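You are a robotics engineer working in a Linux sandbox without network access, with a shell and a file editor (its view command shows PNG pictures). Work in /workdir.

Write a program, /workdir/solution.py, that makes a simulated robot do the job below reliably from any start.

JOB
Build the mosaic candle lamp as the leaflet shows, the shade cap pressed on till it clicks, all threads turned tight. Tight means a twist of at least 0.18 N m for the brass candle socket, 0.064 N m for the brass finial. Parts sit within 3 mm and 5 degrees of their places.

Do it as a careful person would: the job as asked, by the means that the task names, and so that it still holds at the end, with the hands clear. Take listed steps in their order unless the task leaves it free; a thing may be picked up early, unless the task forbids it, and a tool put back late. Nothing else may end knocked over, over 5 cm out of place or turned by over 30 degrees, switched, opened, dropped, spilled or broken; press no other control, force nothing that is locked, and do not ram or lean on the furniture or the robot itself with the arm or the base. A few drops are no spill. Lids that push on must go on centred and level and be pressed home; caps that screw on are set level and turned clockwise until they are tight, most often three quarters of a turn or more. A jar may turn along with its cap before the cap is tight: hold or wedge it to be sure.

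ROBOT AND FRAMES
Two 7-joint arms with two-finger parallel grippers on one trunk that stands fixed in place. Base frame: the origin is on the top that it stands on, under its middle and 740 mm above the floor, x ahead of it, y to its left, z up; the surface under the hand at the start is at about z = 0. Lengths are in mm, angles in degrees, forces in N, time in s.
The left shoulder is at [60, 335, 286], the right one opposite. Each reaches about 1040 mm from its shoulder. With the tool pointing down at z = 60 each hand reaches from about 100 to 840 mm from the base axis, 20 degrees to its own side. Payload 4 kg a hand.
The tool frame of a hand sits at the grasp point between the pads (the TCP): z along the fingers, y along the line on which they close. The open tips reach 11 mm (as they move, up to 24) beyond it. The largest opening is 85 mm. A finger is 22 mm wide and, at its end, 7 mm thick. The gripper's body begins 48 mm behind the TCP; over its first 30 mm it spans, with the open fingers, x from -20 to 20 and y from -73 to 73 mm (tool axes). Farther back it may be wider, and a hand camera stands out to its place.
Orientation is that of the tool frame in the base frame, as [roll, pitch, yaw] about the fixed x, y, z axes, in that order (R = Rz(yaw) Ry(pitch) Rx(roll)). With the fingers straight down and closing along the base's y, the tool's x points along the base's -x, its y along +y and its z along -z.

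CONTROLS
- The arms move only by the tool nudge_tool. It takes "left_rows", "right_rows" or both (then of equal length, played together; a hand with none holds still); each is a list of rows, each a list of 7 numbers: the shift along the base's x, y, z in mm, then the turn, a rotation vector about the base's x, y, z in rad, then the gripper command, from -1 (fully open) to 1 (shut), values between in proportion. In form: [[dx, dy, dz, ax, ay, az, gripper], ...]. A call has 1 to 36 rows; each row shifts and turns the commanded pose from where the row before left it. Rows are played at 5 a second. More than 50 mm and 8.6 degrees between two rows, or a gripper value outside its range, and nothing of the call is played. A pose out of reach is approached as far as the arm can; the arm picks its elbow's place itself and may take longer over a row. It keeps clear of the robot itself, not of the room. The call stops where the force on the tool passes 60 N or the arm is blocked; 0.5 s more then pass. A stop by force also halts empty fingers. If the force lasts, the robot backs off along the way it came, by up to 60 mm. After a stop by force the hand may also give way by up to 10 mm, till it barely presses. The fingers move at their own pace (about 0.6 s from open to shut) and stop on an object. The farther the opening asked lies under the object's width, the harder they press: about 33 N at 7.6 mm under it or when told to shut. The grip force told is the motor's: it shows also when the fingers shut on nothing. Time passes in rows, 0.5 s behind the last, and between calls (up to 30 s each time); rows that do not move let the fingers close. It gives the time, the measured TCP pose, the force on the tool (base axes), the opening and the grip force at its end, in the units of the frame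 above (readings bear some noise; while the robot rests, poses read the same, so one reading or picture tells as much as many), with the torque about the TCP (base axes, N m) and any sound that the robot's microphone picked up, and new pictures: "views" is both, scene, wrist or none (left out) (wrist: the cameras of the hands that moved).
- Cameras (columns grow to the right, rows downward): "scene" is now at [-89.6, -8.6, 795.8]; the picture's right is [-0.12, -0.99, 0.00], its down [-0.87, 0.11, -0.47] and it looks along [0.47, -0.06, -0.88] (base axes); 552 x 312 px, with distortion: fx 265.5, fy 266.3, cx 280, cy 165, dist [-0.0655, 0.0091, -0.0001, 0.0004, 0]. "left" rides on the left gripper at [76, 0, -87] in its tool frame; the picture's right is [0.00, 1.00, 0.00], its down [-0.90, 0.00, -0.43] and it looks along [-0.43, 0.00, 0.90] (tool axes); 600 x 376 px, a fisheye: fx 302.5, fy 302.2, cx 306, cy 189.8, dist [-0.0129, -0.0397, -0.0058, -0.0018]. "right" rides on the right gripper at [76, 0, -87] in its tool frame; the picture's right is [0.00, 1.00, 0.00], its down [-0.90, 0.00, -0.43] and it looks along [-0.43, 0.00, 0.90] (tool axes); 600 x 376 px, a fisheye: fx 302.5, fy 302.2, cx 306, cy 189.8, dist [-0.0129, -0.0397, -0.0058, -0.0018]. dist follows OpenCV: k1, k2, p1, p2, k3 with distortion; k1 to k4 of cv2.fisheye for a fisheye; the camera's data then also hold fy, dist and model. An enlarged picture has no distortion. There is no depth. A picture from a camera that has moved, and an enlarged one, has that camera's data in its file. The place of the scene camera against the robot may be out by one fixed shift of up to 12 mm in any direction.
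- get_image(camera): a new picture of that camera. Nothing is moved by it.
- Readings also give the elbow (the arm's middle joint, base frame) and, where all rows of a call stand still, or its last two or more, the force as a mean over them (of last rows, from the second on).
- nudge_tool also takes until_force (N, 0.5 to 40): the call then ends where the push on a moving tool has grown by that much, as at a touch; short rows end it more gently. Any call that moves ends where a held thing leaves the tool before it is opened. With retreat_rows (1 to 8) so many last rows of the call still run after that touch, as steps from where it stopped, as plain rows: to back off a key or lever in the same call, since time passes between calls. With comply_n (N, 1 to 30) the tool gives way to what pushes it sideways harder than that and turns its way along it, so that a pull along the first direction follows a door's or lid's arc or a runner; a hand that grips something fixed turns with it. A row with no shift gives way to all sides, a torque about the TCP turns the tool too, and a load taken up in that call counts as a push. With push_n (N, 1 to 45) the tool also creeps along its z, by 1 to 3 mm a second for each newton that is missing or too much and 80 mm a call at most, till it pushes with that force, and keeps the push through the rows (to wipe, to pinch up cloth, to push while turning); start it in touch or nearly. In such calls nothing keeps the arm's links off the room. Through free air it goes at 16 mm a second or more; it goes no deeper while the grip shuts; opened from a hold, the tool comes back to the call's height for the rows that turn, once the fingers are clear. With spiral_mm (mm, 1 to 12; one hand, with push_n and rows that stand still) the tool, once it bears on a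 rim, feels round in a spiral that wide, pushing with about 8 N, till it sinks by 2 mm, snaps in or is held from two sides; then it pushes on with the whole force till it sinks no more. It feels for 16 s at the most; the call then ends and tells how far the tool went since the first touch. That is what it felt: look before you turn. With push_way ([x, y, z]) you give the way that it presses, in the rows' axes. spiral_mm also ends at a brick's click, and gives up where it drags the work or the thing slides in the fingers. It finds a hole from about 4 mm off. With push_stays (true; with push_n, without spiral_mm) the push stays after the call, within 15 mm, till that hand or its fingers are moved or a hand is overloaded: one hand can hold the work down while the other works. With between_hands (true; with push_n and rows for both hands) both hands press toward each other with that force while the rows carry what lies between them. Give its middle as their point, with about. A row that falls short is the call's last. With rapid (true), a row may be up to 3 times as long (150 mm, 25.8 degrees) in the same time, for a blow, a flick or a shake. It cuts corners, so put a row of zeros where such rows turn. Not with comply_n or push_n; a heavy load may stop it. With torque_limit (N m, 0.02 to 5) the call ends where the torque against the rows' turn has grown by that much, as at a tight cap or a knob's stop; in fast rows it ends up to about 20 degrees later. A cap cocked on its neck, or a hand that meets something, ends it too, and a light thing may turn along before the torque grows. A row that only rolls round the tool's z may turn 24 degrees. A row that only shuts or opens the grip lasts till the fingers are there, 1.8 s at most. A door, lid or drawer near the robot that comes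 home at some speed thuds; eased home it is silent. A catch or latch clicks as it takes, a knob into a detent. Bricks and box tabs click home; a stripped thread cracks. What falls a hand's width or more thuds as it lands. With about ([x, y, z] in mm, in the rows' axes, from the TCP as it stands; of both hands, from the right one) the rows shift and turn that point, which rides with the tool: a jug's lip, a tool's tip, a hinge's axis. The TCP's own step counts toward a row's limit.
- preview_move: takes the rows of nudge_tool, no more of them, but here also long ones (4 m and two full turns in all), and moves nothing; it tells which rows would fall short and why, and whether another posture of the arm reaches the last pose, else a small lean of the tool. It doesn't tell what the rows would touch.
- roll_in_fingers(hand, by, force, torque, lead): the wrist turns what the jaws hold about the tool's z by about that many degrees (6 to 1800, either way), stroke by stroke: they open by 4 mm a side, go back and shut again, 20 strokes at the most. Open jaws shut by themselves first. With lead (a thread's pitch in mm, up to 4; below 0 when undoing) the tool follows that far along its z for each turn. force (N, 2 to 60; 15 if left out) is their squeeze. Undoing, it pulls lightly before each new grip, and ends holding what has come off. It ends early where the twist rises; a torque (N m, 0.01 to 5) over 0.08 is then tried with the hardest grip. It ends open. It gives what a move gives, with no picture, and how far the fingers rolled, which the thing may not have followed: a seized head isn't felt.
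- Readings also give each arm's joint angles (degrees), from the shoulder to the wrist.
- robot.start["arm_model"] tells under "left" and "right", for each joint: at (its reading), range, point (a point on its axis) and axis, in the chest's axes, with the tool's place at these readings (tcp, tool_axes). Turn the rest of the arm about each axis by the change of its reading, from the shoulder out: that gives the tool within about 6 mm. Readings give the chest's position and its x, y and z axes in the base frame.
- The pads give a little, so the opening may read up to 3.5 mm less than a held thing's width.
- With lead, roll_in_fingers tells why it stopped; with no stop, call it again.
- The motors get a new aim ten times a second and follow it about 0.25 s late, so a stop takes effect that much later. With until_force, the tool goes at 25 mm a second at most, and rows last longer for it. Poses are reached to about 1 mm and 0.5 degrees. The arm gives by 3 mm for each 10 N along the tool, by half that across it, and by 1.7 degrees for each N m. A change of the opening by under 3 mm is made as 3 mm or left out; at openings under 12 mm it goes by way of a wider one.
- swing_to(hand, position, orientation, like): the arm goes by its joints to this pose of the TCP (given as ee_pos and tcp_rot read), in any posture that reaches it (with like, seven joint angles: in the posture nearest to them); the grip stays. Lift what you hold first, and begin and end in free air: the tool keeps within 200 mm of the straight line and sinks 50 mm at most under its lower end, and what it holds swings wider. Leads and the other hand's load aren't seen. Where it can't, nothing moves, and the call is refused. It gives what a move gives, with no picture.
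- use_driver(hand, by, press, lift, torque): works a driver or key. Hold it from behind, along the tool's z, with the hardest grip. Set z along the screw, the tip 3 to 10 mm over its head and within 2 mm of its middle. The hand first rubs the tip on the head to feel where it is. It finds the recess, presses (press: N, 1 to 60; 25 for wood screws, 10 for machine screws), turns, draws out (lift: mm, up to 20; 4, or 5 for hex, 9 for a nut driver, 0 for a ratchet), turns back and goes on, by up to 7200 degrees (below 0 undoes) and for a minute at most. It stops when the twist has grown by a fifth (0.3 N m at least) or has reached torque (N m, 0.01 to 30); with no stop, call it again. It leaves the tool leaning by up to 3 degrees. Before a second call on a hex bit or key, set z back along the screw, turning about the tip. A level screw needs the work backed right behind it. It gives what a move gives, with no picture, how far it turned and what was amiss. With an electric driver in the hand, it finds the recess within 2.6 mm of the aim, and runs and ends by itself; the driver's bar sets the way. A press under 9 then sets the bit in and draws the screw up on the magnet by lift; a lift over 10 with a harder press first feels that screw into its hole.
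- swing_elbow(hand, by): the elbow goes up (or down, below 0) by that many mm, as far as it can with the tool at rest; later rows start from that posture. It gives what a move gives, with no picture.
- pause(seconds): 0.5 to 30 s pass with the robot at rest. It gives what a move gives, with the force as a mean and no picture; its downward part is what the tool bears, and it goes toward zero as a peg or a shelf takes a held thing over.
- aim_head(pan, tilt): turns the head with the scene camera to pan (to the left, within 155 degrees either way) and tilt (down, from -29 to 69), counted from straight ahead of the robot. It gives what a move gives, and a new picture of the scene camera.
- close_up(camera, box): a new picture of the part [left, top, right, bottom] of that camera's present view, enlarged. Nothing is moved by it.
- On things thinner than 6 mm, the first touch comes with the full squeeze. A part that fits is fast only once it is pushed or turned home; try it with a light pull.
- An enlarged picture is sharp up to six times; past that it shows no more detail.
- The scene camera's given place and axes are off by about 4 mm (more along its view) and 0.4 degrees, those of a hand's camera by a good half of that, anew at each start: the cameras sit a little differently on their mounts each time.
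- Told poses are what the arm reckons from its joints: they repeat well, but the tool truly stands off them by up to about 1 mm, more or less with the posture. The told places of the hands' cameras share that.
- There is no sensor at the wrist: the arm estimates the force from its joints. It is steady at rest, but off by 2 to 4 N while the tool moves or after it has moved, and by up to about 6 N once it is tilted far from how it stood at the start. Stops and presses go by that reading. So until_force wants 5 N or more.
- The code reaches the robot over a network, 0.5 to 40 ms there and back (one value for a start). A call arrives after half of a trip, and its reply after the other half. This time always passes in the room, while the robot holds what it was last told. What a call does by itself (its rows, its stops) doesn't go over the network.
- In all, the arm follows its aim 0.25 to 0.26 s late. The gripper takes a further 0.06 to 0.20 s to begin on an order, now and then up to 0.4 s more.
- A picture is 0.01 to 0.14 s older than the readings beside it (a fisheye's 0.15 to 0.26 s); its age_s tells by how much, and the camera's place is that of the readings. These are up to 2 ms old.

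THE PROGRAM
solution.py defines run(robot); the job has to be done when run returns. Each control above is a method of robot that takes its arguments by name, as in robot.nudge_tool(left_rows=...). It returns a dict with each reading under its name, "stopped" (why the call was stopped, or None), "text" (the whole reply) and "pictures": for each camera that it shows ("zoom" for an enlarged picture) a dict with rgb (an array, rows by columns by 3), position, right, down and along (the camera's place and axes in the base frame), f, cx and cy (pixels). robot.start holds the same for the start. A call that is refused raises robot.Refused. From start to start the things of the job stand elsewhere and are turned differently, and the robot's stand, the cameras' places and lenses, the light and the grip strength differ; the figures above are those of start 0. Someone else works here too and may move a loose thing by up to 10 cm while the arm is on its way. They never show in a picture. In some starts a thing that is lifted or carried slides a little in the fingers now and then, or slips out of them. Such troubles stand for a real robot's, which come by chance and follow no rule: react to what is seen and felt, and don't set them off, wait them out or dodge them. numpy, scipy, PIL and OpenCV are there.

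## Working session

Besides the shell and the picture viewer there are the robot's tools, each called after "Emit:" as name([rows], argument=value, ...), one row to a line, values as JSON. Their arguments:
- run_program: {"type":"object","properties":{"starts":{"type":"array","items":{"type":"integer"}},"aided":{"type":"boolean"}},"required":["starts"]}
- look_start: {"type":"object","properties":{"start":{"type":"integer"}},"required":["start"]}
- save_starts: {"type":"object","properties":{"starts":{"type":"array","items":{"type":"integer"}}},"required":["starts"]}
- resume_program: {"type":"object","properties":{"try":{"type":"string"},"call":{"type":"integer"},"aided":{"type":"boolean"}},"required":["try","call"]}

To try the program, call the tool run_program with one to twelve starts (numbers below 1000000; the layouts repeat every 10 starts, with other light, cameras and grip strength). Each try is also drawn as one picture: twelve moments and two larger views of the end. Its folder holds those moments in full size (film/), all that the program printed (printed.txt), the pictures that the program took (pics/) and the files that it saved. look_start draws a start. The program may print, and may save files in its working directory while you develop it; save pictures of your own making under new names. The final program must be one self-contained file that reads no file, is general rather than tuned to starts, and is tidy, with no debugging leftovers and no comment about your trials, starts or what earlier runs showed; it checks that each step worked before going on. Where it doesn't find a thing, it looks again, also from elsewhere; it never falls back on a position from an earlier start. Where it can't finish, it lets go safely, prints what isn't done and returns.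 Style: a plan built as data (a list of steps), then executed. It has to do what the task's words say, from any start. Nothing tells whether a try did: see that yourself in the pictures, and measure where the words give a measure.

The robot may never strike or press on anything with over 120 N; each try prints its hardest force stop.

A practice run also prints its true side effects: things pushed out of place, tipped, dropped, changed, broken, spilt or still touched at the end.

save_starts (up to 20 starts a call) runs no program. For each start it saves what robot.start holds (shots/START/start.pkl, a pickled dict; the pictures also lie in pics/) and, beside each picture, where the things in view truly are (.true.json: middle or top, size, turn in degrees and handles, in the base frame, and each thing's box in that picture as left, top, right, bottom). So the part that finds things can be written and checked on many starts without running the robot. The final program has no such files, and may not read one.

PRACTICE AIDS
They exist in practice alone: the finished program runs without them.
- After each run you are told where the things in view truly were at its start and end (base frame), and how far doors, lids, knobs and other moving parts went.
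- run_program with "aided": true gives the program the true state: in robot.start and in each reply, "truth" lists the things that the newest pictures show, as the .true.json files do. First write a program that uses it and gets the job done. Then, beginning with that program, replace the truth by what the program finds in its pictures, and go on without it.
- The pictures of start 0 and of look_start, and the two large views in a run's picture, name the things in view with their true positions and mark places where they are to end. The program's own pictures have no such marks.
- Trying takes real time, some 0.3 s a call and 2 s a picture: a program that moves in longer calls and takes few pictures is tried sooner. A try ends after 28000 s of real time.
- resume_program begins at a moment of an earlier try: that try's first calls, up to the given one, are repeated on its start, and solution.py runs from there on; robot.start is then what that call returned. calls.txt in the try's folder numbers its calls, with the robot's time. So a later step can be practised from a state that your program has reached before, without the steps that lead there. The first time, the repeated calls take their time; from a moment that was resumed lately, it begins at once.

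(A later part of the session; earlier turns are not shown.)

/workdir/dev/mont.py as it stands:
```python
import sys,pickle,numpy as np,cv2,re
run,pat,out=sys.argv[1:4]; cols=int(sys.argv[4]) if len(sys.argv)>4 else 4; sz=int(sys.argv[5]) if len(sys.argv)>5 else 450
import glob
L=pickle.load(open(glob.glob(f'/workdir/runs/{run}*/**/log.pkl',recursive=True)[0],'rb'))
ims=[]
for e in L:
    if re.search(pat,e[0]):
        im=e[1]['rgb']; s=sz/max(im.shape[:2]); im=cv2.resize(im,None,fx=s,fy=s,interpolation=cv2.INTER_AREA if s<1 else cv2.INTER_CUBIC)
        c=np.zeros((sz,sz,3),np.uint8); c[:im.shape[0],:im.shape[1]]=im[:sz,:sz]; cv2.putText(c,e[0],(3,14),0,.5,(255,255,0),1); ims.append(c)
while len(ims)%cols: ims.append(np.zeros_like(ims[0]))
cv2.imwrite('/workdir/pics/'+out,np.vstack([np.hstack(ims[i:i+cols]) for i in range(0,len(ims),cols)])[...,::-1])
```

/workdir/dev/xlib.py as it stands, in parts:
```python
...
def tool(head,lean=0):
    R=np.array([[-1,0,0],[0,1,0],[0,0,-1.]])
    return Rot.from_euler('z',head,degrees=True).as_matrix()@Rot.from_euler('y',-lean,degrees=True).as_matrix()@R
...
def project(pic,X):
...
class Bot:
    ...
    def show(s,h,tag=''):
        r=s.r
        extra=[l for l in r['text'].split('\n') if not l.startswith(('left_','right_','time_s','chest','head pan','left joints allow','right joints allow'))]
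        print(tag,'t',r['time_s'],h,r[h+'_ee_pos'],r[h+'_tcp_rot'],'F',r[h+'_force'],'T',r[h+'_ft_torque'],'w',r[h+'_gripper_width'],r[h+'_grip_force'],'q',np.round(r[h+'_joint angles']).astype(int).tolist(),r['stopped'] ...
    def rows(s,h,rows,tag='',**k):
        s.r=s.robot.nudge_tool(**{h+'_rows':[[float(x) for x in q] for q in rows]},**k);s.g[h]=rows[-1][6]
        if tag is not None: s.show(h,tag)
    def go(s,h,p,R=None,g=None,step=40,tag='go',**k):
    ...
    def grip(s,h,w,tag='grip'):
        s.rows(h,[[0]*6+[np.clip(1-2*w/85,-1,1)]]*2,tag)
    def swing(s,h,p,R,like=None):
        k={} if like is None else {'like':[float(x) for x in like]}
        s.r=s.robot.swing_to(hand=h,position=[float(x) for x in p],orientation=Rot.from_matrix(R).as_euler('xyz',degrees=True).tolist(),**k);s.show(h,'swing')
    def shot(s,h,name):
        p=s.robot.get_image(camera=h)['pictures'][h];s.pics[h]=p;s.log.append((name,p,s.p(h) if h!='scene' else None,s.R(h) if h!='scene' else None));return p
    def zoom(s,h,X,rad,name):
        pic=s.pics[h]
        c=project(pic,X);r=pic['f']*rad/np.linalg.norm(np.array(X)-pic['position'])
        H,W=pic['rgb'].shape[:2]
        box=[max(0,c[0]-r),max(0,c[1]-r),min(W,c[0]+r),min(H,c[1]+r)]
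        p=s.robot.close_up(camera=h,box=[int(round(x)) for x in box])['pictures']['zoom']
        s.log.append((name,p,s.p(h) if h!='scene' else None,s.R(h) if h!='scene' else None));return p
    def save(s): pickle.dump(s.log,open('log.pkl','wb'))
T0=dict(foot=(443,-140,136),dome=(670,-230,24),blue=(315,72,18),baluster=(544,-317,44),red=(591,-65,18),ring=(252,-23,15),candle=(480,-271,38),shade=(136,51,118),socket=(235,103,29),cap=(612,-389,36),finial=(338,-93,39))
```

```bash
cd /workdir; python3 dev/mont.py 007 '_side|_under' m.png 5 390; grep -E '^(grip|swing)' runs/007*/printed.txt | cut -c1-200
```

```text
swing t 11.6 left [449.7, 200.4, 199.6] [154.9, 89.8, 65.0] F [0.5, 3.9, 1.3] T [0.35, 0.28, -0.06] w 85.2 0.1 q [-24, 58, 1, 109, -66, 96, -11]  
grip t 23.8 right [669.7, -229.1, 24.4] [-179.9, 0.1, -0.2] F [-0.6, 0.4, 0.7] T [-0.17, -0.14, 0.0] w 49.6 33.2 q [0, 60, -21, 65, 21, 58, -22]  
grip t 44.9 right [670.1, -230.2, 24.3] [-179.8, 0.1, -0.1] F [-0.6, 0.3, 0.5] T [-0.09, -0.16, -0.06] w 84.8 0.0 q [0, 60, -19, 65, 20, 58, -21]  
grip t 52.9 right [591.6, -64.9, 26.3] [180.0, -0.2, -0.1] F [-1.1, -1.6, 1.3] T [0.31, 0.05, 0.05] w 25.6 33.3 q [17, 57, -20, 72, 20, 54, -40]  
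grip t 72.2 right [590.5, -65.0, 26.7] [180.0, 0.0, 0.0] F [-1.2, 0.2, -0.3] T [0.01, -0.09, 0.01] w 85.2 0.0 q [17, 57, -20, 72, 20, 54, -40]  
grip t 80.1 right [543.8, -316.9, 35.8] [179.9, -0.2, 40.1] F [0.9, -0.3, 1.2] T [0.07, 0.22, 0.06] w 32.4 33.1 q [-15, 47, -26, 98, 29, 42, 14]  
grip t 101.0 right [544.2, -317.2, 36.5] [-180.0, 0.2, 39.9] F [-0.3, 1.0, 1.2] T [-0.18, 0.05, 0.05] w 85.2 0.0 q [-14, 46, -25, 97, 27, 42, 16]  
grip t 108.0 right [611.7, -389.0, 24.7] [179.8, 0.2, 40.0] F [-2.2, 0.7, 1.8] T [-0.15, -0.32, -0.06] w 52.0 33.0 q [-20, 54, -25, 82, 27, 50, 26]  
grip t 131.4 right [611.8, -388.9, 24.7] [179.9, 0.0, 39.7] F [-1.6, 1.1, 0.1] T [-0.1, -0.24, 0.17] w 84.8 0.0 q [-19, 54, -24, 82, 26, 50, 27]  
grip t 139.0 right [479.8, -271.2, 39.6] [-179.6, 0.0, 39.9] F [-1.3, 0.6, 0.2] T [0.15, -0.33, 0.08] w 23.6 32.6 q [-9, 41, -25, 110, 28, 35, 7]  
grip t 160.4 right [480.4, -271.2, 44.0] [-179.9, 0.1, 39.7] F [-0.9, 1.3, -0.1] T [-0.28, -0.06, 0.21] w 85.2 0.0 q [-8, 40, -23, 109, 26, 36, 8]  
grip t 168.3 right [337.6, -93.0, 30.1] [179.9, 0.1, 40.2] F [-2.3, 0.4, 1.5] T [-0.01, -0.29, 0.11] w 24.4 32.6 q [25, 38, -22, 121, 31, 26, -30]  
grip t 187.7 right [338.8, -92.9, 30.2] [179.9, 0.1, 40.1] F [-1.2, 1.3, 1.0] T [-0.04, -0.23, 0.28] w 85.2 0.1 q [27, 37, -19, 121, 27, 26, -26]  
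grip t 195.7 right [252.5, -22.7, 22.5] [180.0, -0.2, -0.2] F [-0.9, 0.4, 3.9] T [-0.1, 0.02, 0.1] w 57.1 32.6 q [47, 38, -16, 122, 25, 23, -83]  
grip t 215.1 right [252.1, -23.3, 22.9] [180.0, 0.1, -0.3] F [-0.4, 1.4, -0.4] T [-0.21, -0.16, 0.06] w 85.2 0.1 q [47, 38, -15, 122, 24, 23, -81]  
grip t 222.6 right [315.5, 71.6, 25.9] [-180.0, -0.1, 0.2] F [-1.1, 0.7, 0.2] T [-0.16, -0.05, 0.03] w 26.4 33.2 q [45, 46, -20, 100, 23, 38, -77]  
grip t 241.7 right [315.8, 71.8, 26.2] [179.9, 0.0, 0.4] F [-1.4, 1.2, 0.9] T [-0.13, -0.01, 0.25] w 85.2 0.0 q [46, 46, -18, 100, 21, 38, -75]  
grip t 249.3 right [235.0, 102.3, 30.7] [-179.9, -0.2, 0.0] F [-1.0, -0.1, 0.1] T [0.21, -0.09, 0.11] w 31.6 33.0 q [55, 44, -20, 102, 23, 38, -88]  
grip t 269.2 right [235.3, 103.3, 30.4] [179.9, -0.1, -0.3] F [-2.3, 1.4, 1.3] T [-0.25, -0.12, 0.0] w 85.2 0.0 q [56, 44, -18, 101, 21, 38, -86]  
grip t 276.3 right [135.2, 50.8, 124.9] [180.0, 0.0, 0.1] F [-1.5, 1.3, 2.7] T [-0.31, -0.25, 0.04] w 43.6 32.9 q [59, 28, -26, 112, 17, 44, -96]  
grip t 296.0 right [136.5, 51.3, 125.4] [180.0, 0.0, -0.1] F [-1.6, -0.5, 0.5] T [0.14, -0.04, 0.08] w 85.2 0.0 q [61, 27, -24, 112, 16, 44, -94]  
```

View /workdir/pics/m.png

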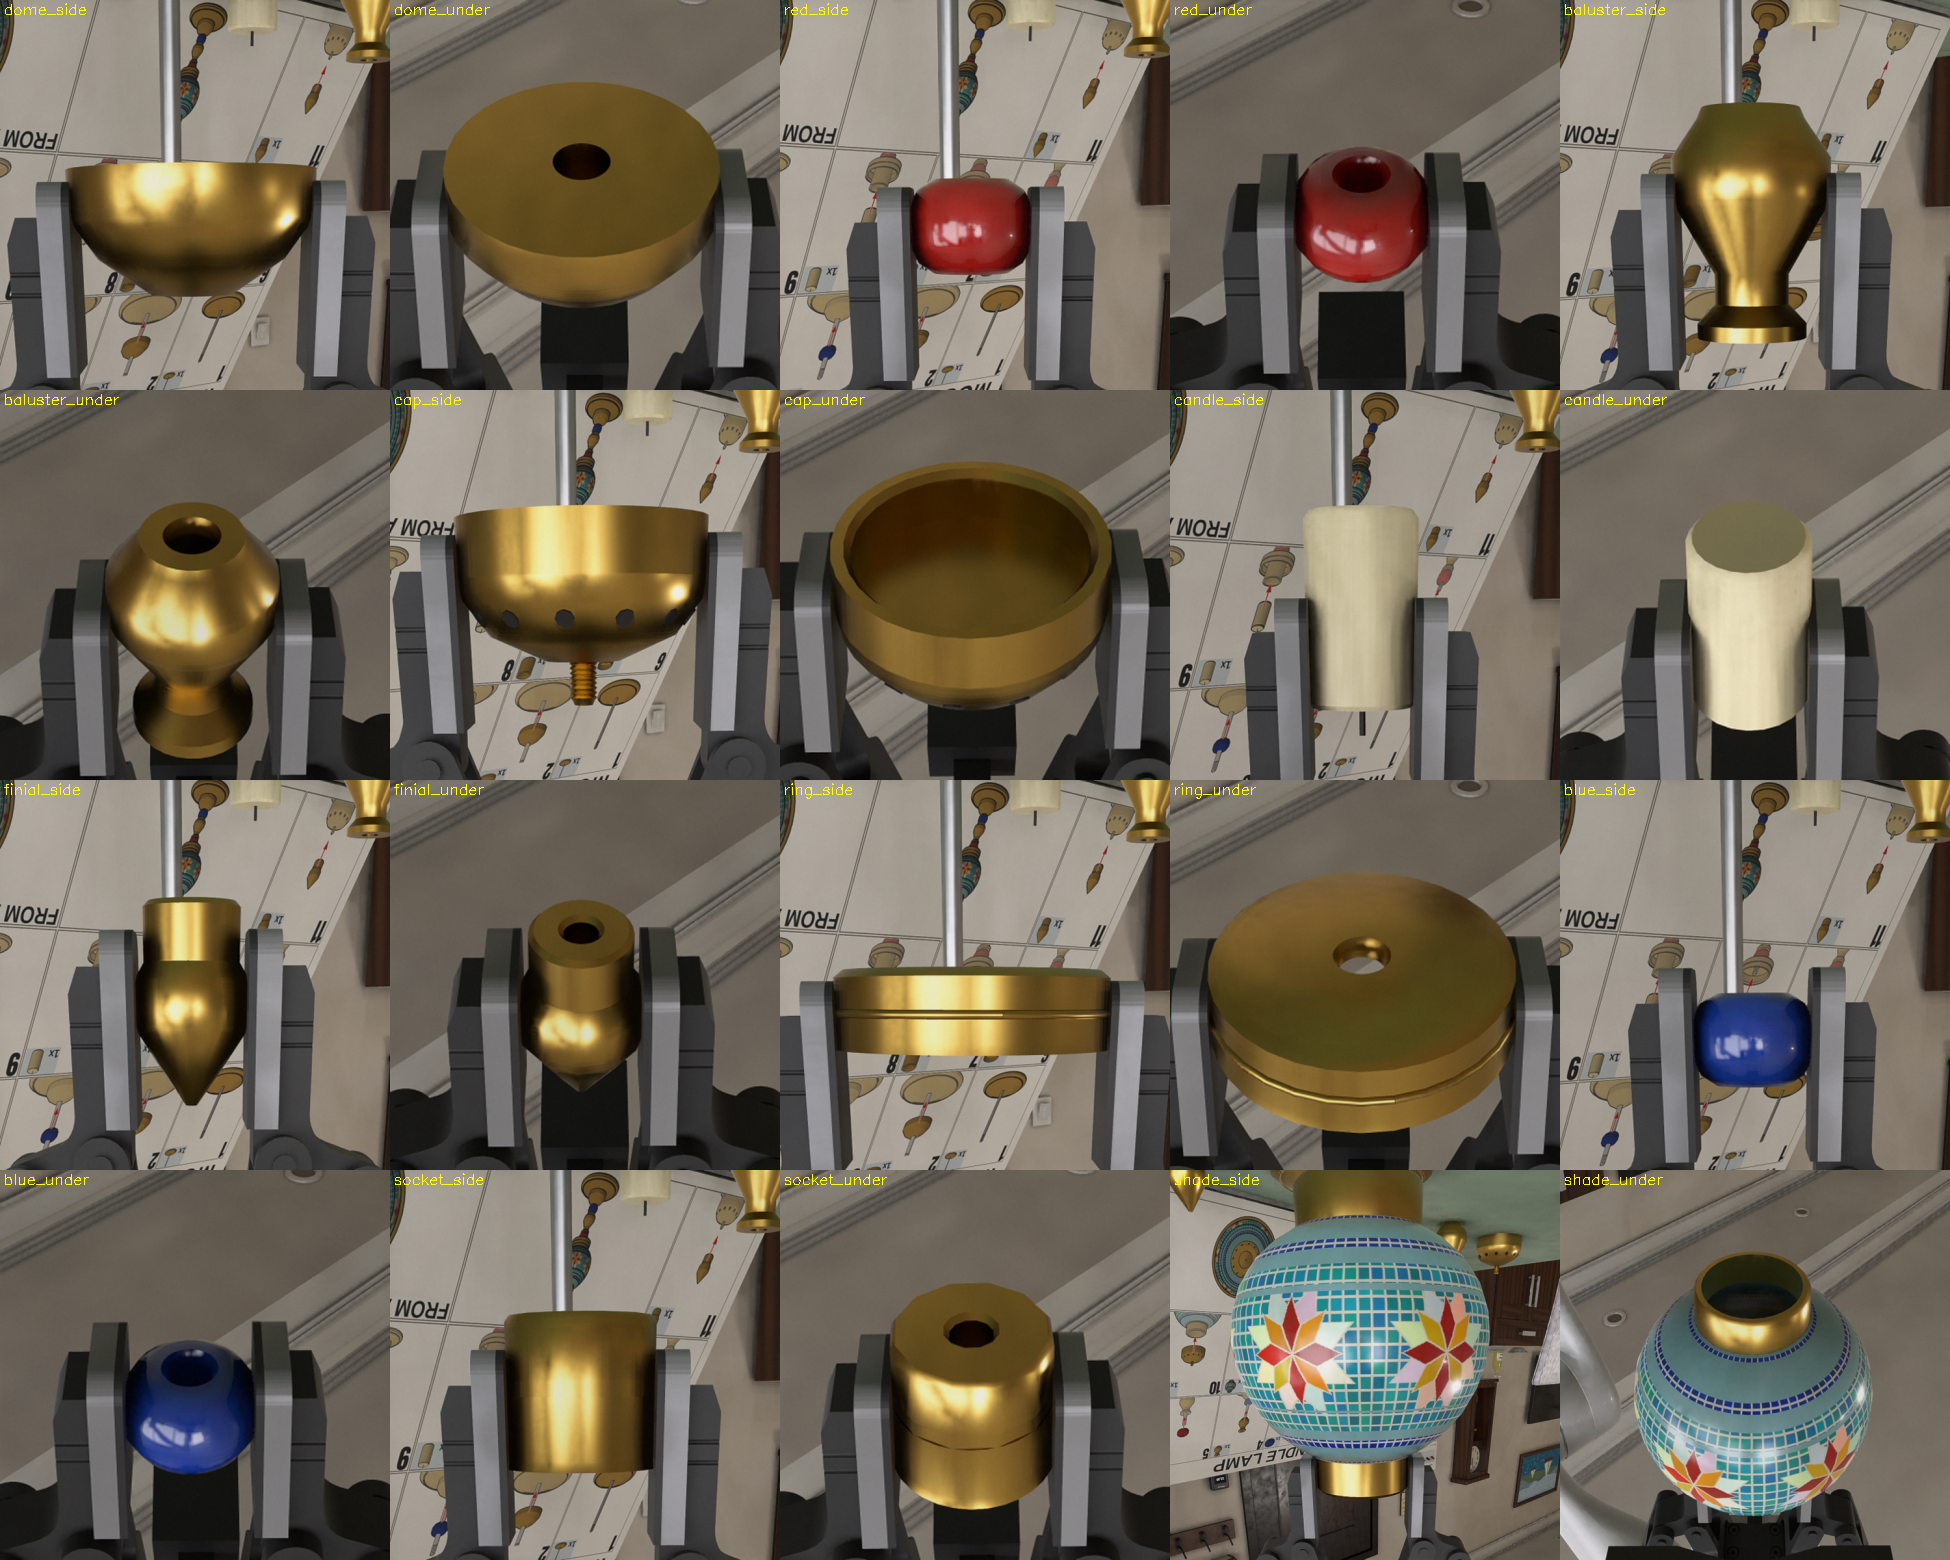

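```bash
cd /workdir; cat > dev/rect.py <<'E'
import sys; sys.path.insert(0,'/workdir/dev')
from xlib import *
L=pickle.load(open('/workdir/runs/007_start0/log.pkl','rb'))
Z=dict(dome=24,red=26,baluster=36,cap=24,candle=40,finial=30,ring=22,blue=26,socket=30,shade=124)
ims=[]
for n,p,_,_ in L:
    if n.endswith('_side'):
        k=n[:-5];h=T0[k][2]
        if k=='shade': continue
        S=9; xs=np.arange(-32,32,1/S); zs=np.arange(52,-8,-1/S)
        X,Zz=np.meshgrid(xs,zs)
        P=np.stack([450+X,60+0*X,124-h/2+Zz],-1)
        uv=project(p,P).astype(np.float32)
        im=cv2.remap(p['rgb'],uv[...,0],uv[...,1],cv2.INTER_CUBIC)
        ov=im.copy()
        for x in range(-30,31,5): cv2.line(ov,(int((x+32)*S),0),(int((x+32)*S),600),(0,255,255) if x%10==0 else (0,120,255),1)
        for z in range(-5,51,5): cv2.line(ov,(0,int((52-z)*S)),(600,int((52-z)*S)),(0,255,255) if z%10==0 else (0,120,255),1); cv2.putText(ov,str(z),(0,int((52-z)*S)),0,.5,(255,255,255),2)
        ims.append(cv2.addWeighted(im,.55,ov,.45,0))
cv2.imwrite('/workdir/pics/m.png',np.vstack([np.hstack(ims[i:i+3]) for i in range(0,9,3)])[...,::-1])
E
python3 dev/rect.py; python3 dev/mont.py 007 '_ownz|dome_own|shade_own' m2.png 4 400
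```

```text
(no output)
```

View /workdir/pics/m.png

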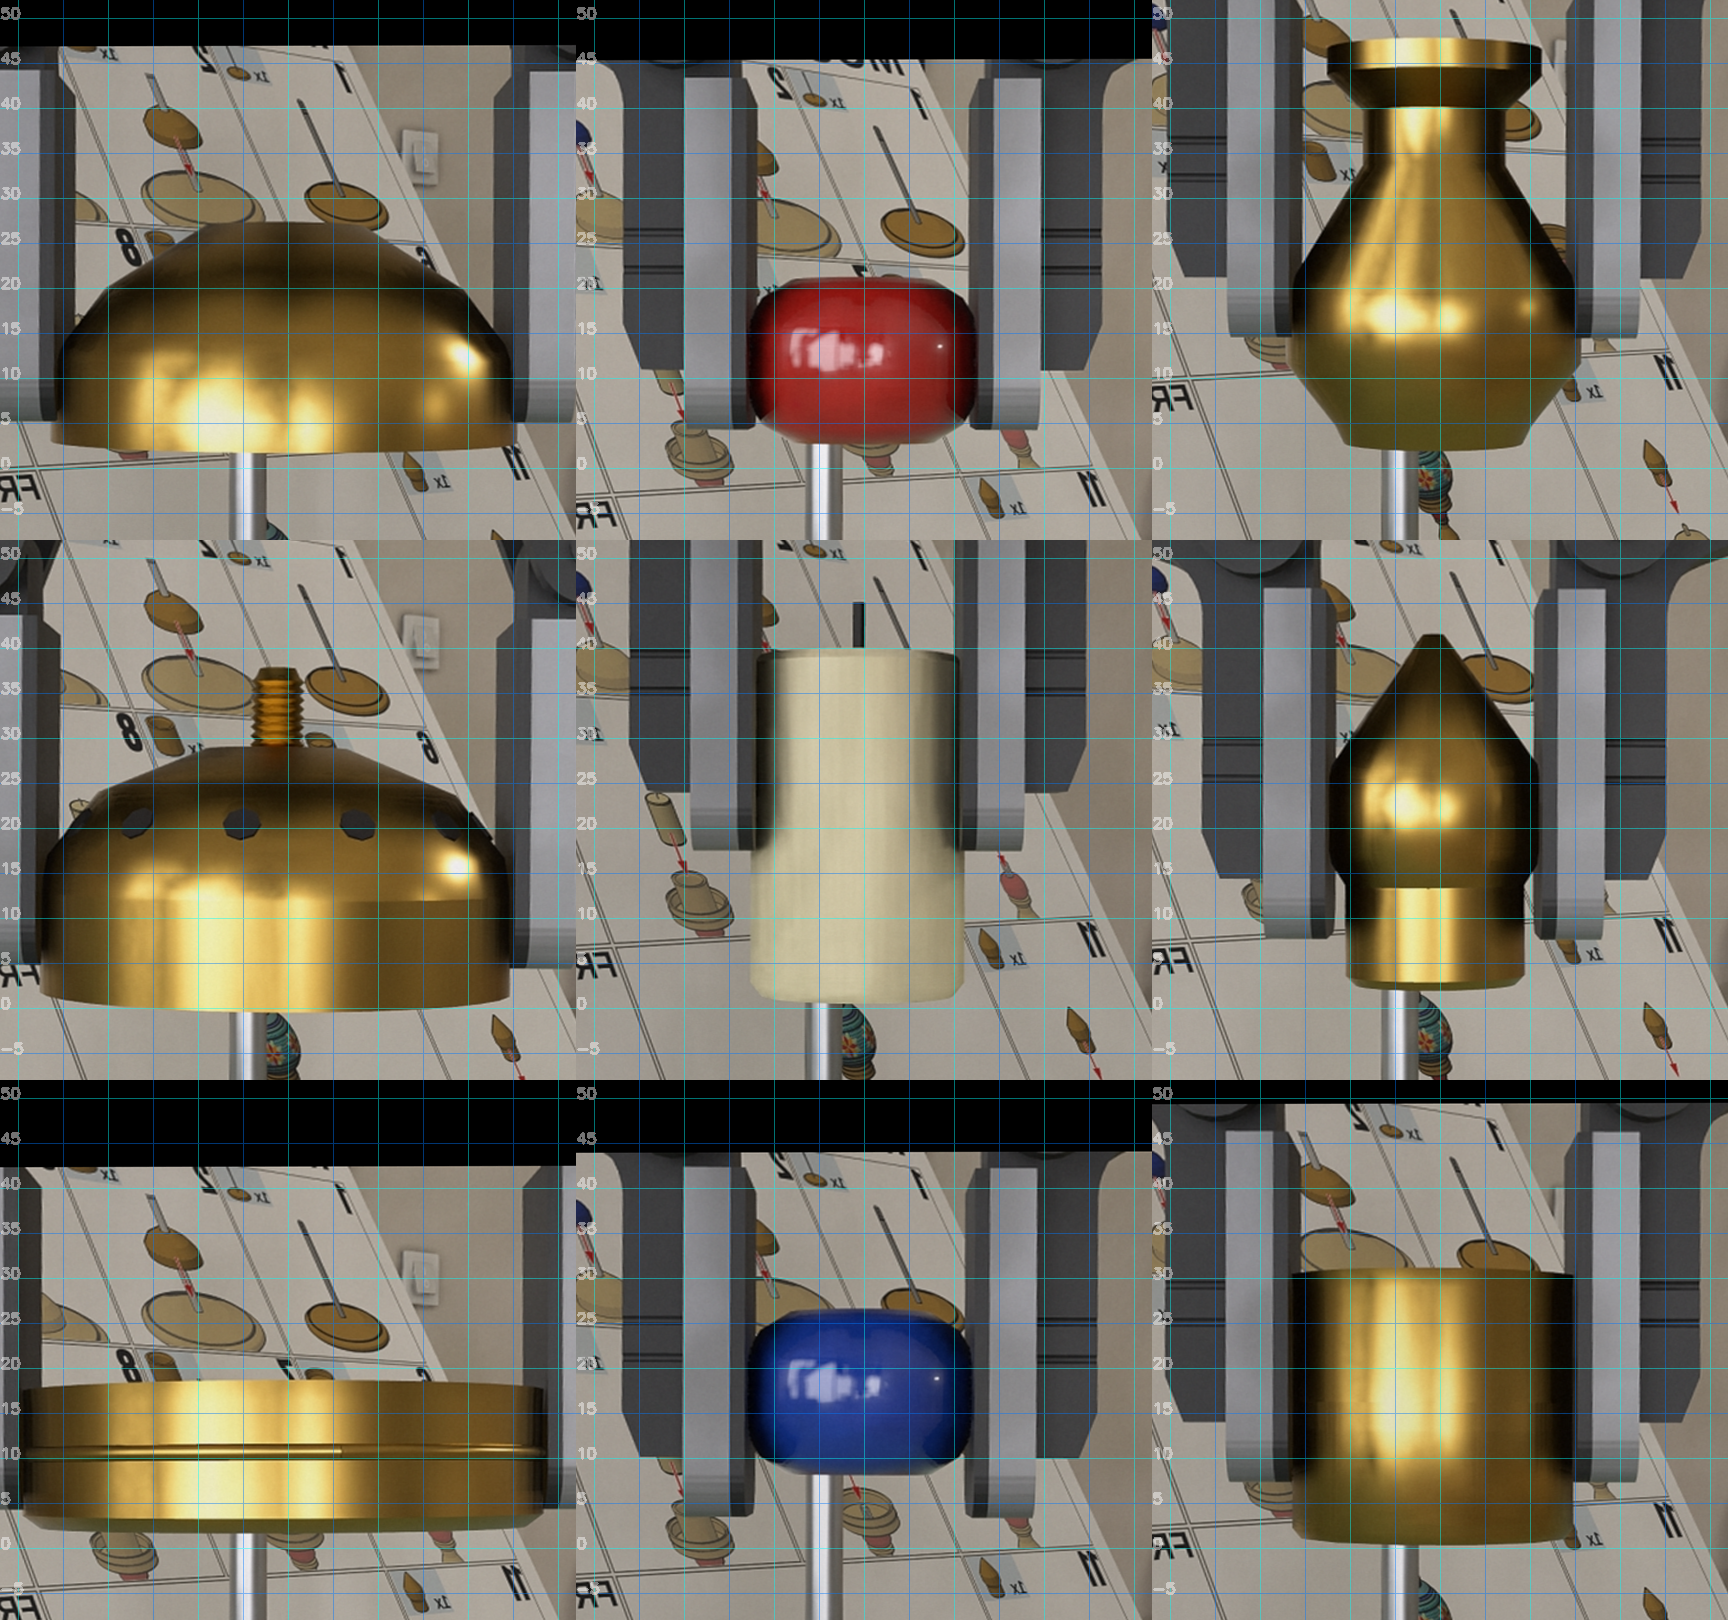

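View /workdir/pics/m2.png

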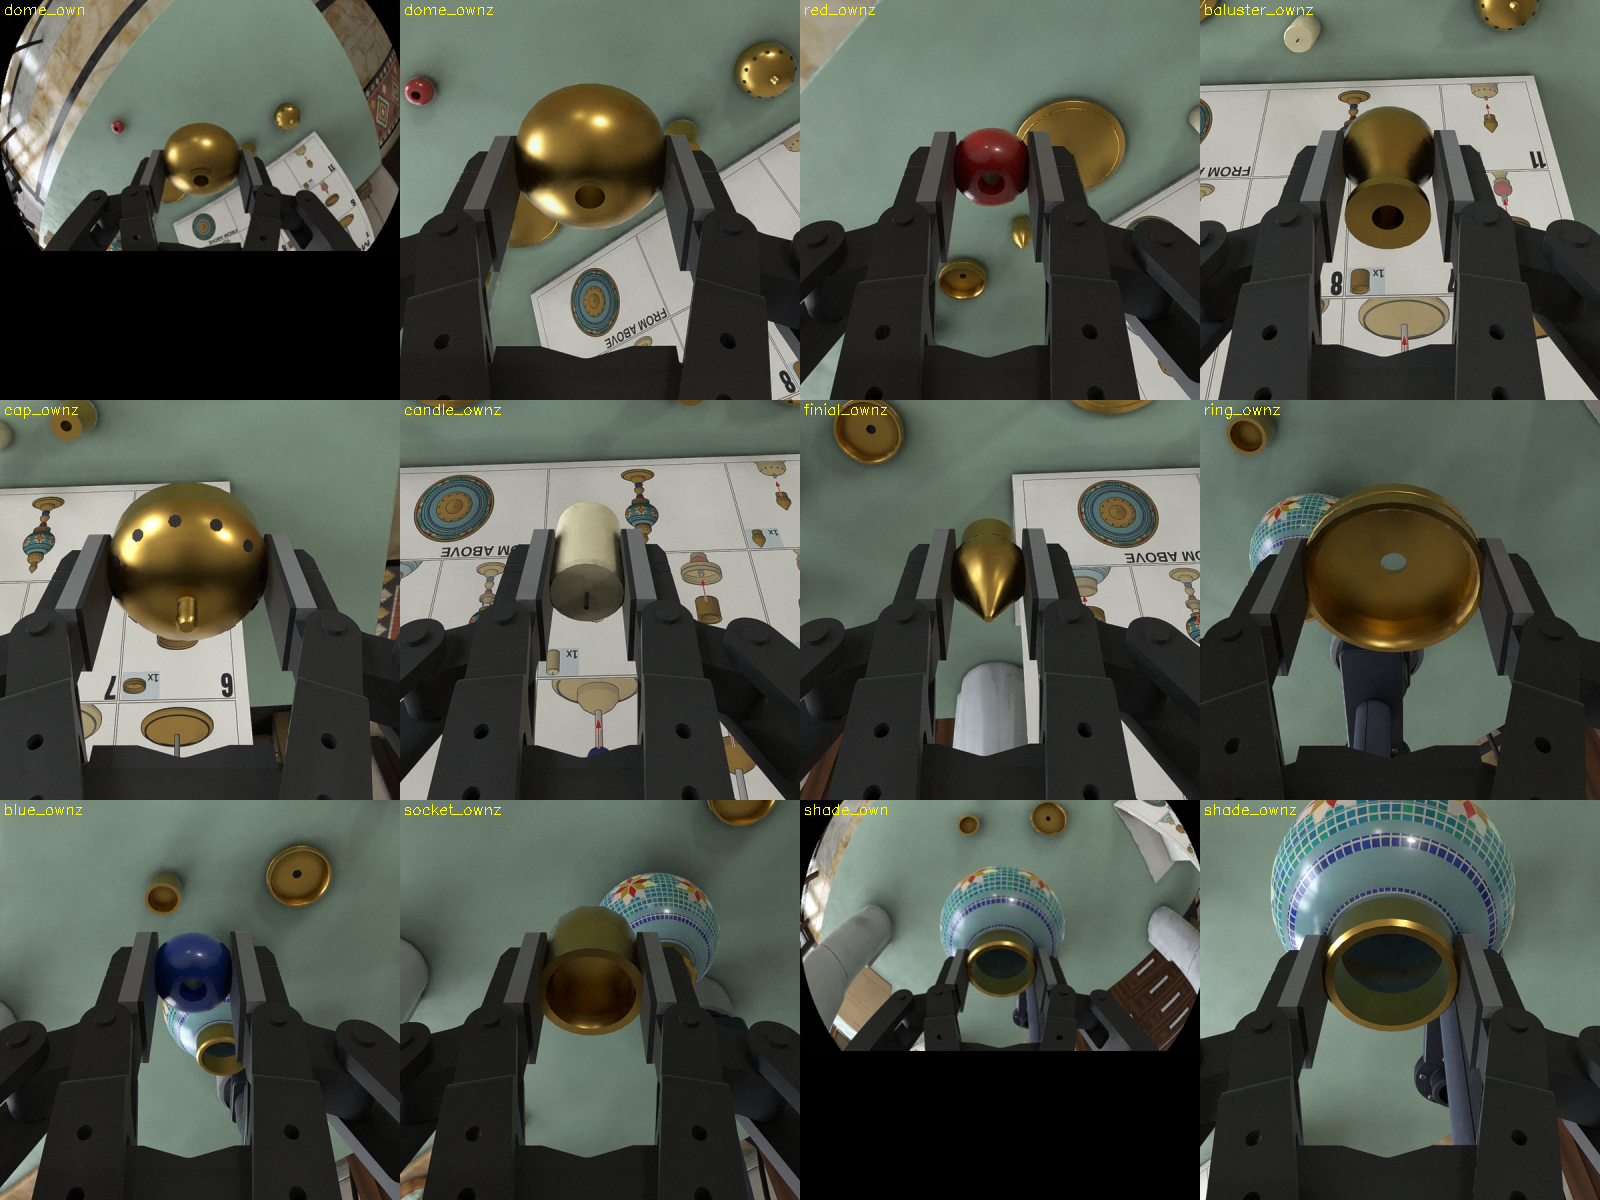

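```bash
cd /workdir; cat > dev/e3.py <<'E'
def run(robot):
    b=Bot(robot)
    b.go('left',[450,300,344])
    b.swing('left',[450,200,200.],tool(-90,90),[-24,58,1,109,-66,96,-11])
    b.go('right',[465,-280,347],tool(-90))
    b.go('right',[500,-200,300],tool(-179))
    b.shot('left','l')
    F=np.array([443,-140.])
    b.zoom('left',[*F,60],85,'foot')
    b.zoom('left',[*F,125],25,'rod')
    def pick(n,z,head,top):
        x,y,h=T0[n]
        R=tool(head)
        b.go('right',[*b.p('right')[:2],top],tag=None)
        b.go('right',[x,y,top],R,g=-1,tag=None)
        b.go('right',[x,y,z+25],R,tag=None)
        b.go('right',[x,y,z],R,tag=n)
        b.grip('right',0)
        b.go('right',[x,y,top],R,tag=None)
        b.go('right',[*F,top],tool(180),tag=None)
    for n,z,head,low in [('dome',24,180,94),('blue',26,180,94),('baluster',33,220,94),('red',26,180,120),('ring',22,180,120)]:
        pick(n,z,head,220)
        b.go('right',[*F,136+z+12],tool(180),tag=None)
        b.go('right',[*F,136+z+5],tool(180),tag='above')
        b.zoom('left',[*F,140],45,n+'_above')
        b.go('right',[*F,low],tool(180),step=4,until_force=6,tag='down')
        b.rows('right',[[0]*6+[1]]*2,'rest')
        b.grip('right',85)
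        b.go('right',[*F,220],tag=None)
        b.zoom('left',[*F,70],85,n+'_on')
    pick('socket',32,180,220)
    b.go('right',[*F,136+32+5],tool(180),tag='above')
    b.zoom('left',[*F,140],45,'socket_above')
    b.go('right',[*F,130],tool(180),step=2,until_force=6,tag='down')
    b.zoom('left',[*F,140],45,'socket_down')
    b.save()
E
cat dev/xlib.py dev/e3.py > solution.py
```

```text
(no output)
```

Emit:
run_program(starts=[0])

```text
start 0: the program ran to its end; ended at 134 s after 93 calls; force stops 0; side effects: mosaic cup is still touched; picture: runs/008_start0/film.png
truly, at the start (base frame, mm): brass lamp foot middle [443.0, -140.0, 68.0], turned 146.0 degrees; brass dome middle [670.0, -230.0, 12.0], turned 109.0 degrees; blue bead middle [315.0, 72.0, 9.0], turned 103.0 degrees; brass baluster middle [544.0, -317.0, 22.0], turned 120.0 degrees; red bead middle [591.0, -65.0, 9.0], turned 107.0 degrees; brass shade ring middle [252.0, -23.0, 8.0], turned 169.0 degrees; short lamp candle middle [480.0, -271.0, 19.0], turned 161.0 degrees; mosaic lamp shade middle [136.0, 51.0, 59.0], turned 145.0 degrees; brass candle socket middle [235.0, 103.0, 15.0], turned -77.0 degrees; brass shade cap middle [612.0, -389.0, 18.0], turned -74.0 degrees; brass finial middle [338.0, -93.0, 20.0], turned -16.0 degrees; leaflet middle [368.0, -370.0, 133.0], turned 132.0 degrees
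truly, at the end (base frame, mm): brass lamp foot middle [443.0, -140.0, 68.0], turned 146.0 degrees; brass dome middle [443.0, -139.0, 30.0], turned 106.0 degrees; blue bead middle [443.0, -139.0, 51.0], turned 114.0 degrees; brass baluster middle [443.0, -139.0, 82.0], turned 71.0 degrees; red bead middle [443.0, -139.0, 113.0], turned 109.0 degrees; brass shade ring middle [443.0, -140.0, 130.0], turned 167.0 degrees; short lamp candle middle [480.0, -271.0, 19.0], turned 161.0 degrees; mosaic lamp shade middle [136.0, 51.0, 59.0], turned 145.0 degrees; brass candle socket middle [443.0, -140.0, 148.0], turned -75.0 degrees; brass shade cap middle [612.0, -389.0, 18.0], turned -74.0 degrees; brass finial middle [338.0, -93.0, 20.0], turned -16.0 degrees; leaflet middle [368.0, -370.0, 133.0], turned 132.0 degrees
truly, parts that move: pide box lid flap turns from 90 (shut) to 0 (open) degrees: 0 at the start, 0 to 0 on the way, 0 at the end
 on the row's line, as far along as the tool got"]
rest t 98.2 right [443.4, -140.5, 130.7] [-179.7, -0.4, -0.1] F [-1.1, 0.2, 1.6] T [0.03, -0.29, 0.15] w 25.6 32.7 q [8, 31, -25, 105, 17, 48, -42]  
grip t 100.0 right [443.5, -140.1, 130.7] [-179.7, -0.4, -0.1] F [-0.8, 0.1, 1.2] T [0.12, -0.32, 0.13] w 85.2 0.0 q [8, 31, -25, 105, 17, 48, -42]  
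ring t 106.8 right [251.6, -23.9, 22.0] [-179.8, 0.0, -0.1] F [-1.4, 0.9, 2.6] T [-0.3, -0.19, 0.04] w 85.2 0.0 q [44, 38, -18, 122, 29, 23, -86]  
grip t 108.7 right [251.7, -23.8, 22.4] [-179.7, 0.0, -0.1] F [-1.9, 0.5, 2.4] T [-0.13, -0.15, 0.14] w 56.9 32.5 q [44, 38, -18, 122, 29, 23, -86]  
above t 114.4 right [442.8, -140.5, 162.7] [-179.8, 0.1, 0.5] F [-1.2, 0.7, 2.2] T [0.09, -0.1, 0.05] w 56.9 32.8 q [7, 28, -27, 102, 15, 53, -40]  
down t 116.4 right [443.2, -140.4, 144.4] [-179.8, 0.1, -0.1] F [-1.4, 0.8, 2.9] T [-0.15, -0.03, 0.2] w 56.9 32.6 q [8, 30, -26, 103, 16, 50, -41] stopped in row 7 (right hand): the force on the tool changed by as much as was asked; the commanded pose now lies on the row's line, as far along as the tool got ["stopped in row 7 (right hand): the force on the tool changed by as much as was asked; the commanded pose now lies on the row's line, as far along as the tool got"]
rest t 117.3 right [443.2, -140.3, 144.4] [-179.8, 0.1, -0.1] F [-1.2, 0.9, 2.6] T [-0.15, -0.02, 0.21] w 56.9 32.3 q [8, 30, -26, 103, 16, 50, -41]  
grip t 118.6 right [443.2, -140.4, 144.3] [-179.8, 0.1, -0.1] F [-1.1, 0.9, 2.3] T [-0.11, -0.01, 0.19] w 85.2 0.0 q [8, 30, -26, 103, 16, 50, -41]  
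socket t 125.7 right [234.8, 102.8, 31.8] [179.9, -0.1, 0.0] F [-0.9, 0.0, 1.0] T [0.08, -0.07, 0.02] w 85.2 0.2 q [53, 45, -22, 101, 26, 39, -91]  
grip t 127.2 right [234.9, 102.8, 31.9] [179.9, -0.2, 0.0] F [-1.0, -0.2, 1.2] T [0.05, -0.09, 0.03] w 31.6 32.2 q [53, 45, -22, 101, 26, 39, -91]  
above t 132.6 right [442.5, -139.5, 172.9] [-179.7, 0.2, 0.1] F [-0.2, 0.9, 1.0] T [-0.04, -0.11, 0.09] w 31.6 32.2 q [7, 27, -27, 101, 14, 55, -40]  
down t 134.3 right [441.9, -139.9, 165.5] [-179.7, 0.0, 0.1] F [-2.8, 0.3, -0.8] T [0.03, -0.24, 0.04] w 31.6 32.9 q [8, 28, -26, 102, 14, 54, -40] stopped in row 5 (right hand): the force on the tool changed by as much as was asked; the commanded pose now lies on the row's line, as far along as the tool got ["stopped in row 5 (right hand): the force on the tool changed by as much as was asked; the commanded pose now lies on the row's line, as far along as the tool got"]
```

```bash
cd /workdir; python3 dev/mont.py 008 'foot|rod|_' m.png 5 390; tail -3 runs/008*/calls.txt | cut -c1-200; head -22 runs/008*/printed.txt | cut -c1-260
```

```text
91 132.7 s close_up
92 134.3 s nudge_tool
93 134.3 s close_up
go t 1.7 left [449.9, 300.3, 344.7] [-179.9, 0.0, -179.9] F [0.4, -0.5, -0.6] T [0.09, 0.01, 0.03] w 85.2 0.0 q [-23, 14, -35, 86, 8, 82, 168]  
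swing t 11.4 left [449.7, 200.4, 200.1] [-114.1, 90.0, 155.9] F [0.6, 4.2, 1.1] T [0.35, 0.29, -0.12] w 85.2 0.1 q [-24, 58, 1, 109, -66, 96, -12]  
go t 14.6 right [465.5, -279.4, 346.7] [179.9, -0.1, 89.7] F [-1.2, 1.2, 0.4] T [0.01, -0.27, -0.01] w 85.2 0.1 q [-27, 19, -48, 83, 14, 84, 69]  
go t 17.7 right [500.2, -200.2, 300.1] [180.0, 0.1, 1.1] F [-0.4, 0.9, 0.9] T [0.07, -0.1, 0.13] w 85.2 0.1 q [-2, 24, -28, 80, 11, 78, -25]  
dome t 23.6 right [670.0, -230.0, 24.4] [-180.0, -0.1, 0.1] F [-0.9, 1.6, 1.2] T [-0.21, -0.01, 0.19] w 85.2 0.1 q [0, 60, -21, 65, 21, 58, -22]  
grip t 24.9 right [669.9, -230.1, 24.3] [-180.0, -0.1, 0.1] F [-1.1, 1.6, 1.4] T [-0.21, -0.07, 0.15] w 49.6 32.5 q [0, 60, -21, 65, 21, 58, -22]  
above t 30.8 right [442.8, -140.3, 164.6] [-179.7, -0.1, 0.1] F [-0.5, 0.7, -0.7] T [-0.15, -0.03, 0.08] w 49.6 32.5 q [7, 28, -27, 102, 15, 53, -40]  
down t 35.0 right [443.0, -140.4, 94.9] [180.0, 0.0, -0.3] F [0.4, 0.7, 0.9] T [0.04, 0.08, 0.16] w 49.6 32.5 q [10, 34, -23, 107, 19, 42, -44]  
rest t 35.9 right [443.0, -140.4, 95.2] [180.0, 0.0, -0.3] F [0.3, 0.8, 0.9] T [0.01, 0.06, 0.15] w 49.6 33.0 q [10, 34, -23, 107, 19, 42, -44]  
grip t 37.2 right [443.0, -140.4, 95.2] [180.0, -0.1, -0.3] F [0.3, 0.8, 1.5] T [0.03, 0.07, 0.16] w 85.2 0.1 q [10, 34, -23, 107, 19, 42, -44]  
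blue t 44.6 right [315.5, 72.7, 26.2] [179.8, -0.1, 0.1] F [-1.4, 0.3, 0.1] T [-0.01, -0.07, -0.02] w 85.2 0.0 q [44, 46, -22, 99, 26, 39, -80]  
grip t 46.2 right [315.5, 72.7, 26.1] [179.8, -0.2, 0.1] F [-1.4, 0.4, 0.0] T [-0.04, -0.07, 0.0] w 26.4 32.6 q [44, 46, -22, 99, 26, 39, -80]  
above t 52.1 right [443.1, -139.8, 166.9] [-179.9, 0.1, -0.4] F [-0.7, 0.2, 1.2] T [0.09, 0.08, 0.02] w 25.9 32.8 q [7, 28, -27, 102, 15, 54, -41]  
down t 56.5 right [443.5, -139.7, 94.8] [179.5, -0.2, 0.1] F [-1.2, -2.0, 0.6] T [0.37, -0.2, 0.03] w 25.9 32.4 q [11, 34, -23, 107, 20, 43, -45]  
rest t 57.4 right [443.5, -139.8, 94.7] [179.5, -0.2, 0.1] F [-1.3, -1.5, 0.3] T [0.41, -0.2, 0.04] w 25.9 33.0 q [11, 34, -23, 107, 20, 43, -45]  
grip t 58.9 right [443.5, -139.6, 94.7] [179.5, -0.2, 0.1] F [-1.3, -1.3, 0.6] T [0.41, -0.19, 0.04] w 85.2 0.1 q [11, 34, -23, 107, 20, 43, -45]  
baluster t 66.0 right [544.8, -317.6, 33.0] [-179.9, -0.2, 39.9] F [-2.2, 0.2, 1.4] T [0.13, -0.22, 0.1] w 85.2 0.1 q [-16, 48, -27, 97, 30, 42, 13]  
grip t 68.0 right [544.8, -317.4, 32.8] [-179.9, -0.2, 40.0] F [-2.3, -0.2, 1.2] T [0.24, -0.29, 0.12] w 32.4 32.6 q [-16, 48, -27, 97, 30, 42, 14]  
above t 73.6 right [442.6, -139.8, 174.1] [-179.9, -0.2, -0.2] F [-1.6, 0.2, 0.9] T [-0.02, -0.14, 0.18] w 31.6 30.6 q [7, 27, -27, 101, 14, 55, -40]  
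down t 78.3 right [443.5, -140.3, 94.2] [-179.9, 0.1, -0.2] F [2.4, 0.4, -0.8] T [-0.12, 0.09, 0.05] w 31.6 29.5 q [10, 35, -24, 107, 20, 43, -44]  
```

View /workdir/pics/m.png

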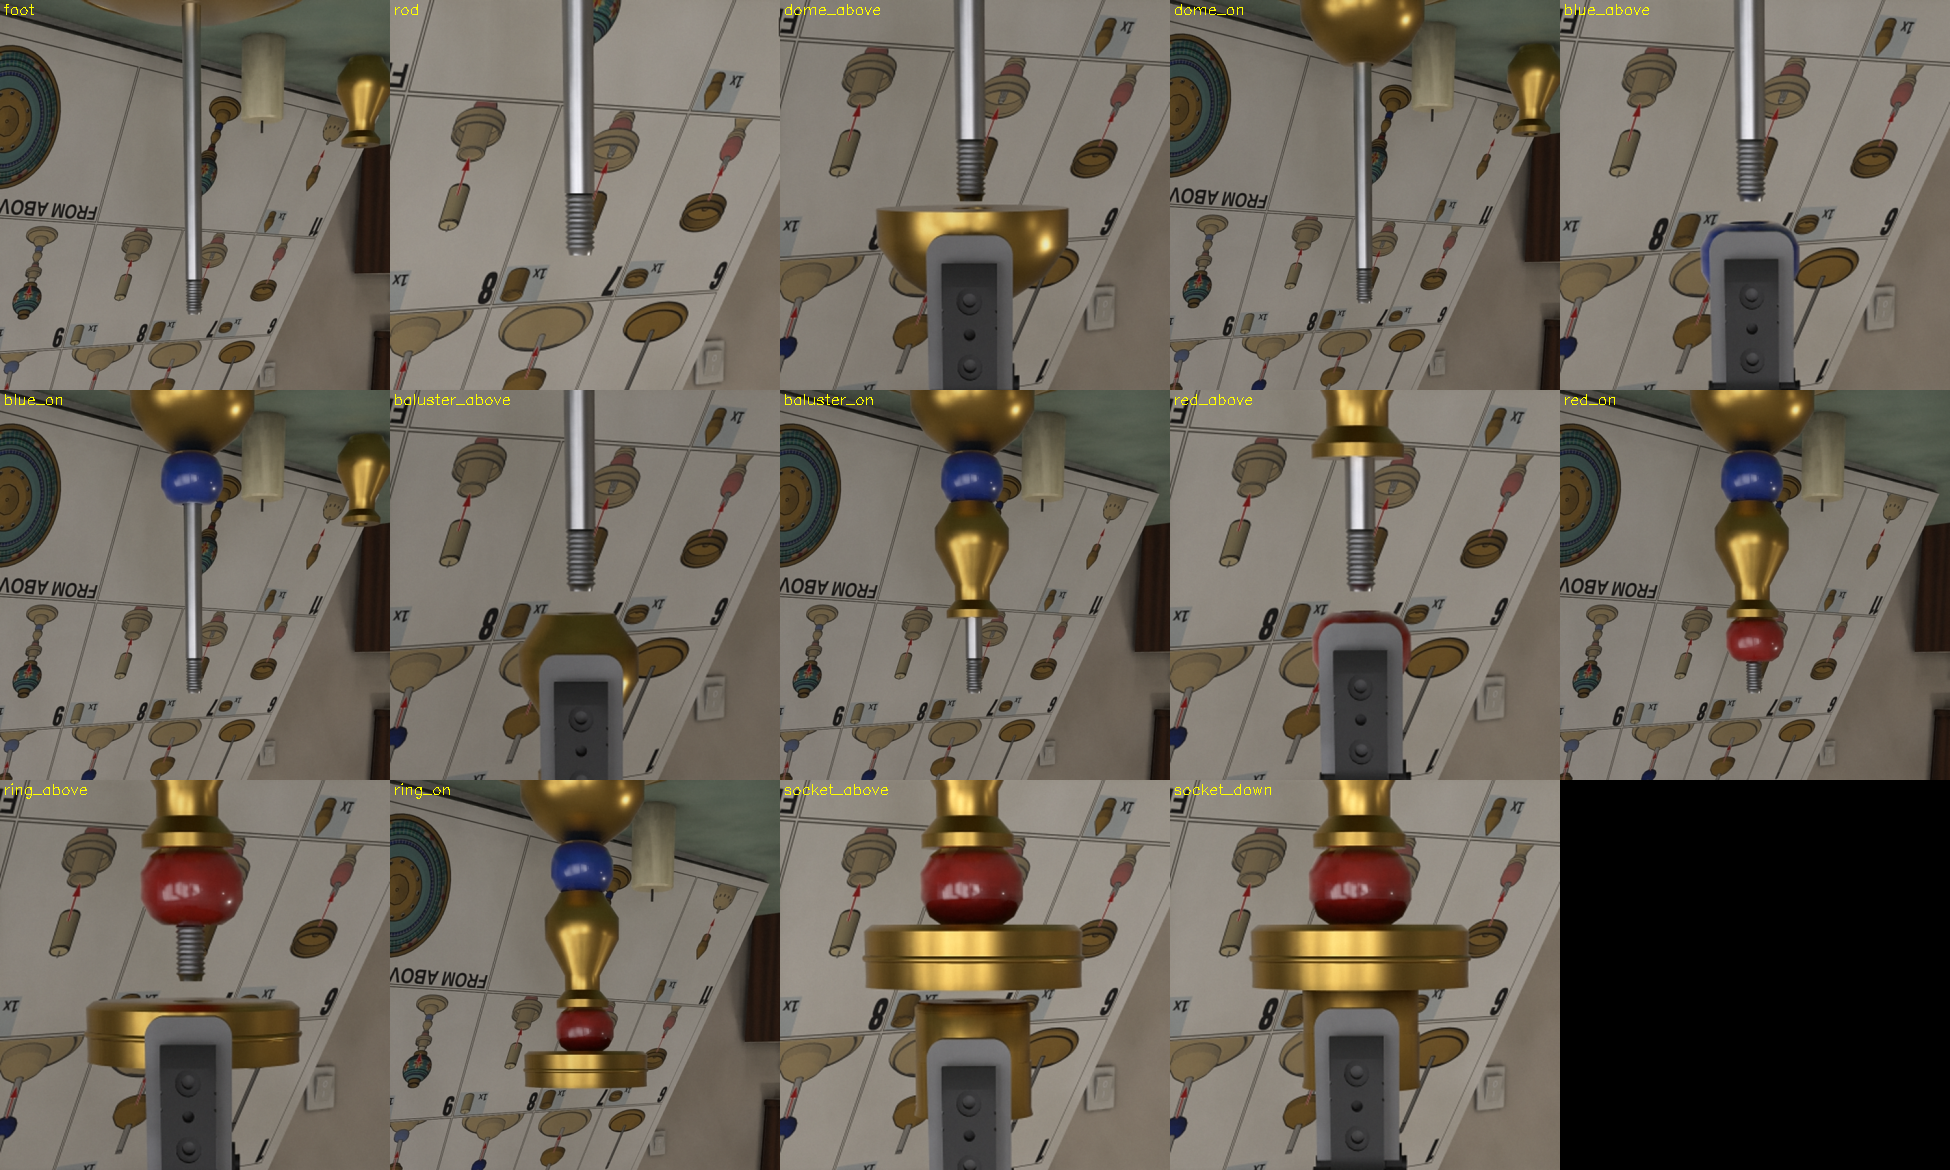

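```bash
cd /workdir; sed -i "s/extra=\[l for l in r\['text'\].split('\\\\n') if not l.startswith((/extra=[l for l in r['text'].split('\\\\n') if not l.startswith(('stopped',/" dev/xlib.py; grep -n "extra=" dev/xlib.py; cat > dev/e4.py <<'E'
def run(robot):
    b=Bot(robot);b.g['right']=1
    print(robot.start.keys())
    F=np.array([443,-140.])
    b.shot('left','l')
    b.grip('right',42)
    b.go('right',b.p('right')+[0,0,6])
    b.grip('right',0)
    for i in range(5):
        b.r=robot.roll_in_fingers(hand='right',by=720,force=15,torque=0.25,lead=1.25)
        b.show('right','roll')
        if i==0: print({k:v for k,v in b.r.items() if k not in('text','pictures')})
        b.zoom('left',[*F,140],45,'socket_%d'%i)
        print([ (t['name'],t['centre'],t['yaw']) for t in b.r.get('truth',{}).get('things',[])] if isinstance(b.r.get('truth'),dict) else b.r.get('truth'))
    b.save()
E
cat dev/xlib.py dev/e4.py > solution.py
```

```text
53:        extra=[l for l in r['text'].split('\n') if not l.startswith(('stopped','left_','right_','time_s','chest','head pan','left joints allow','right joints allow'))]
```

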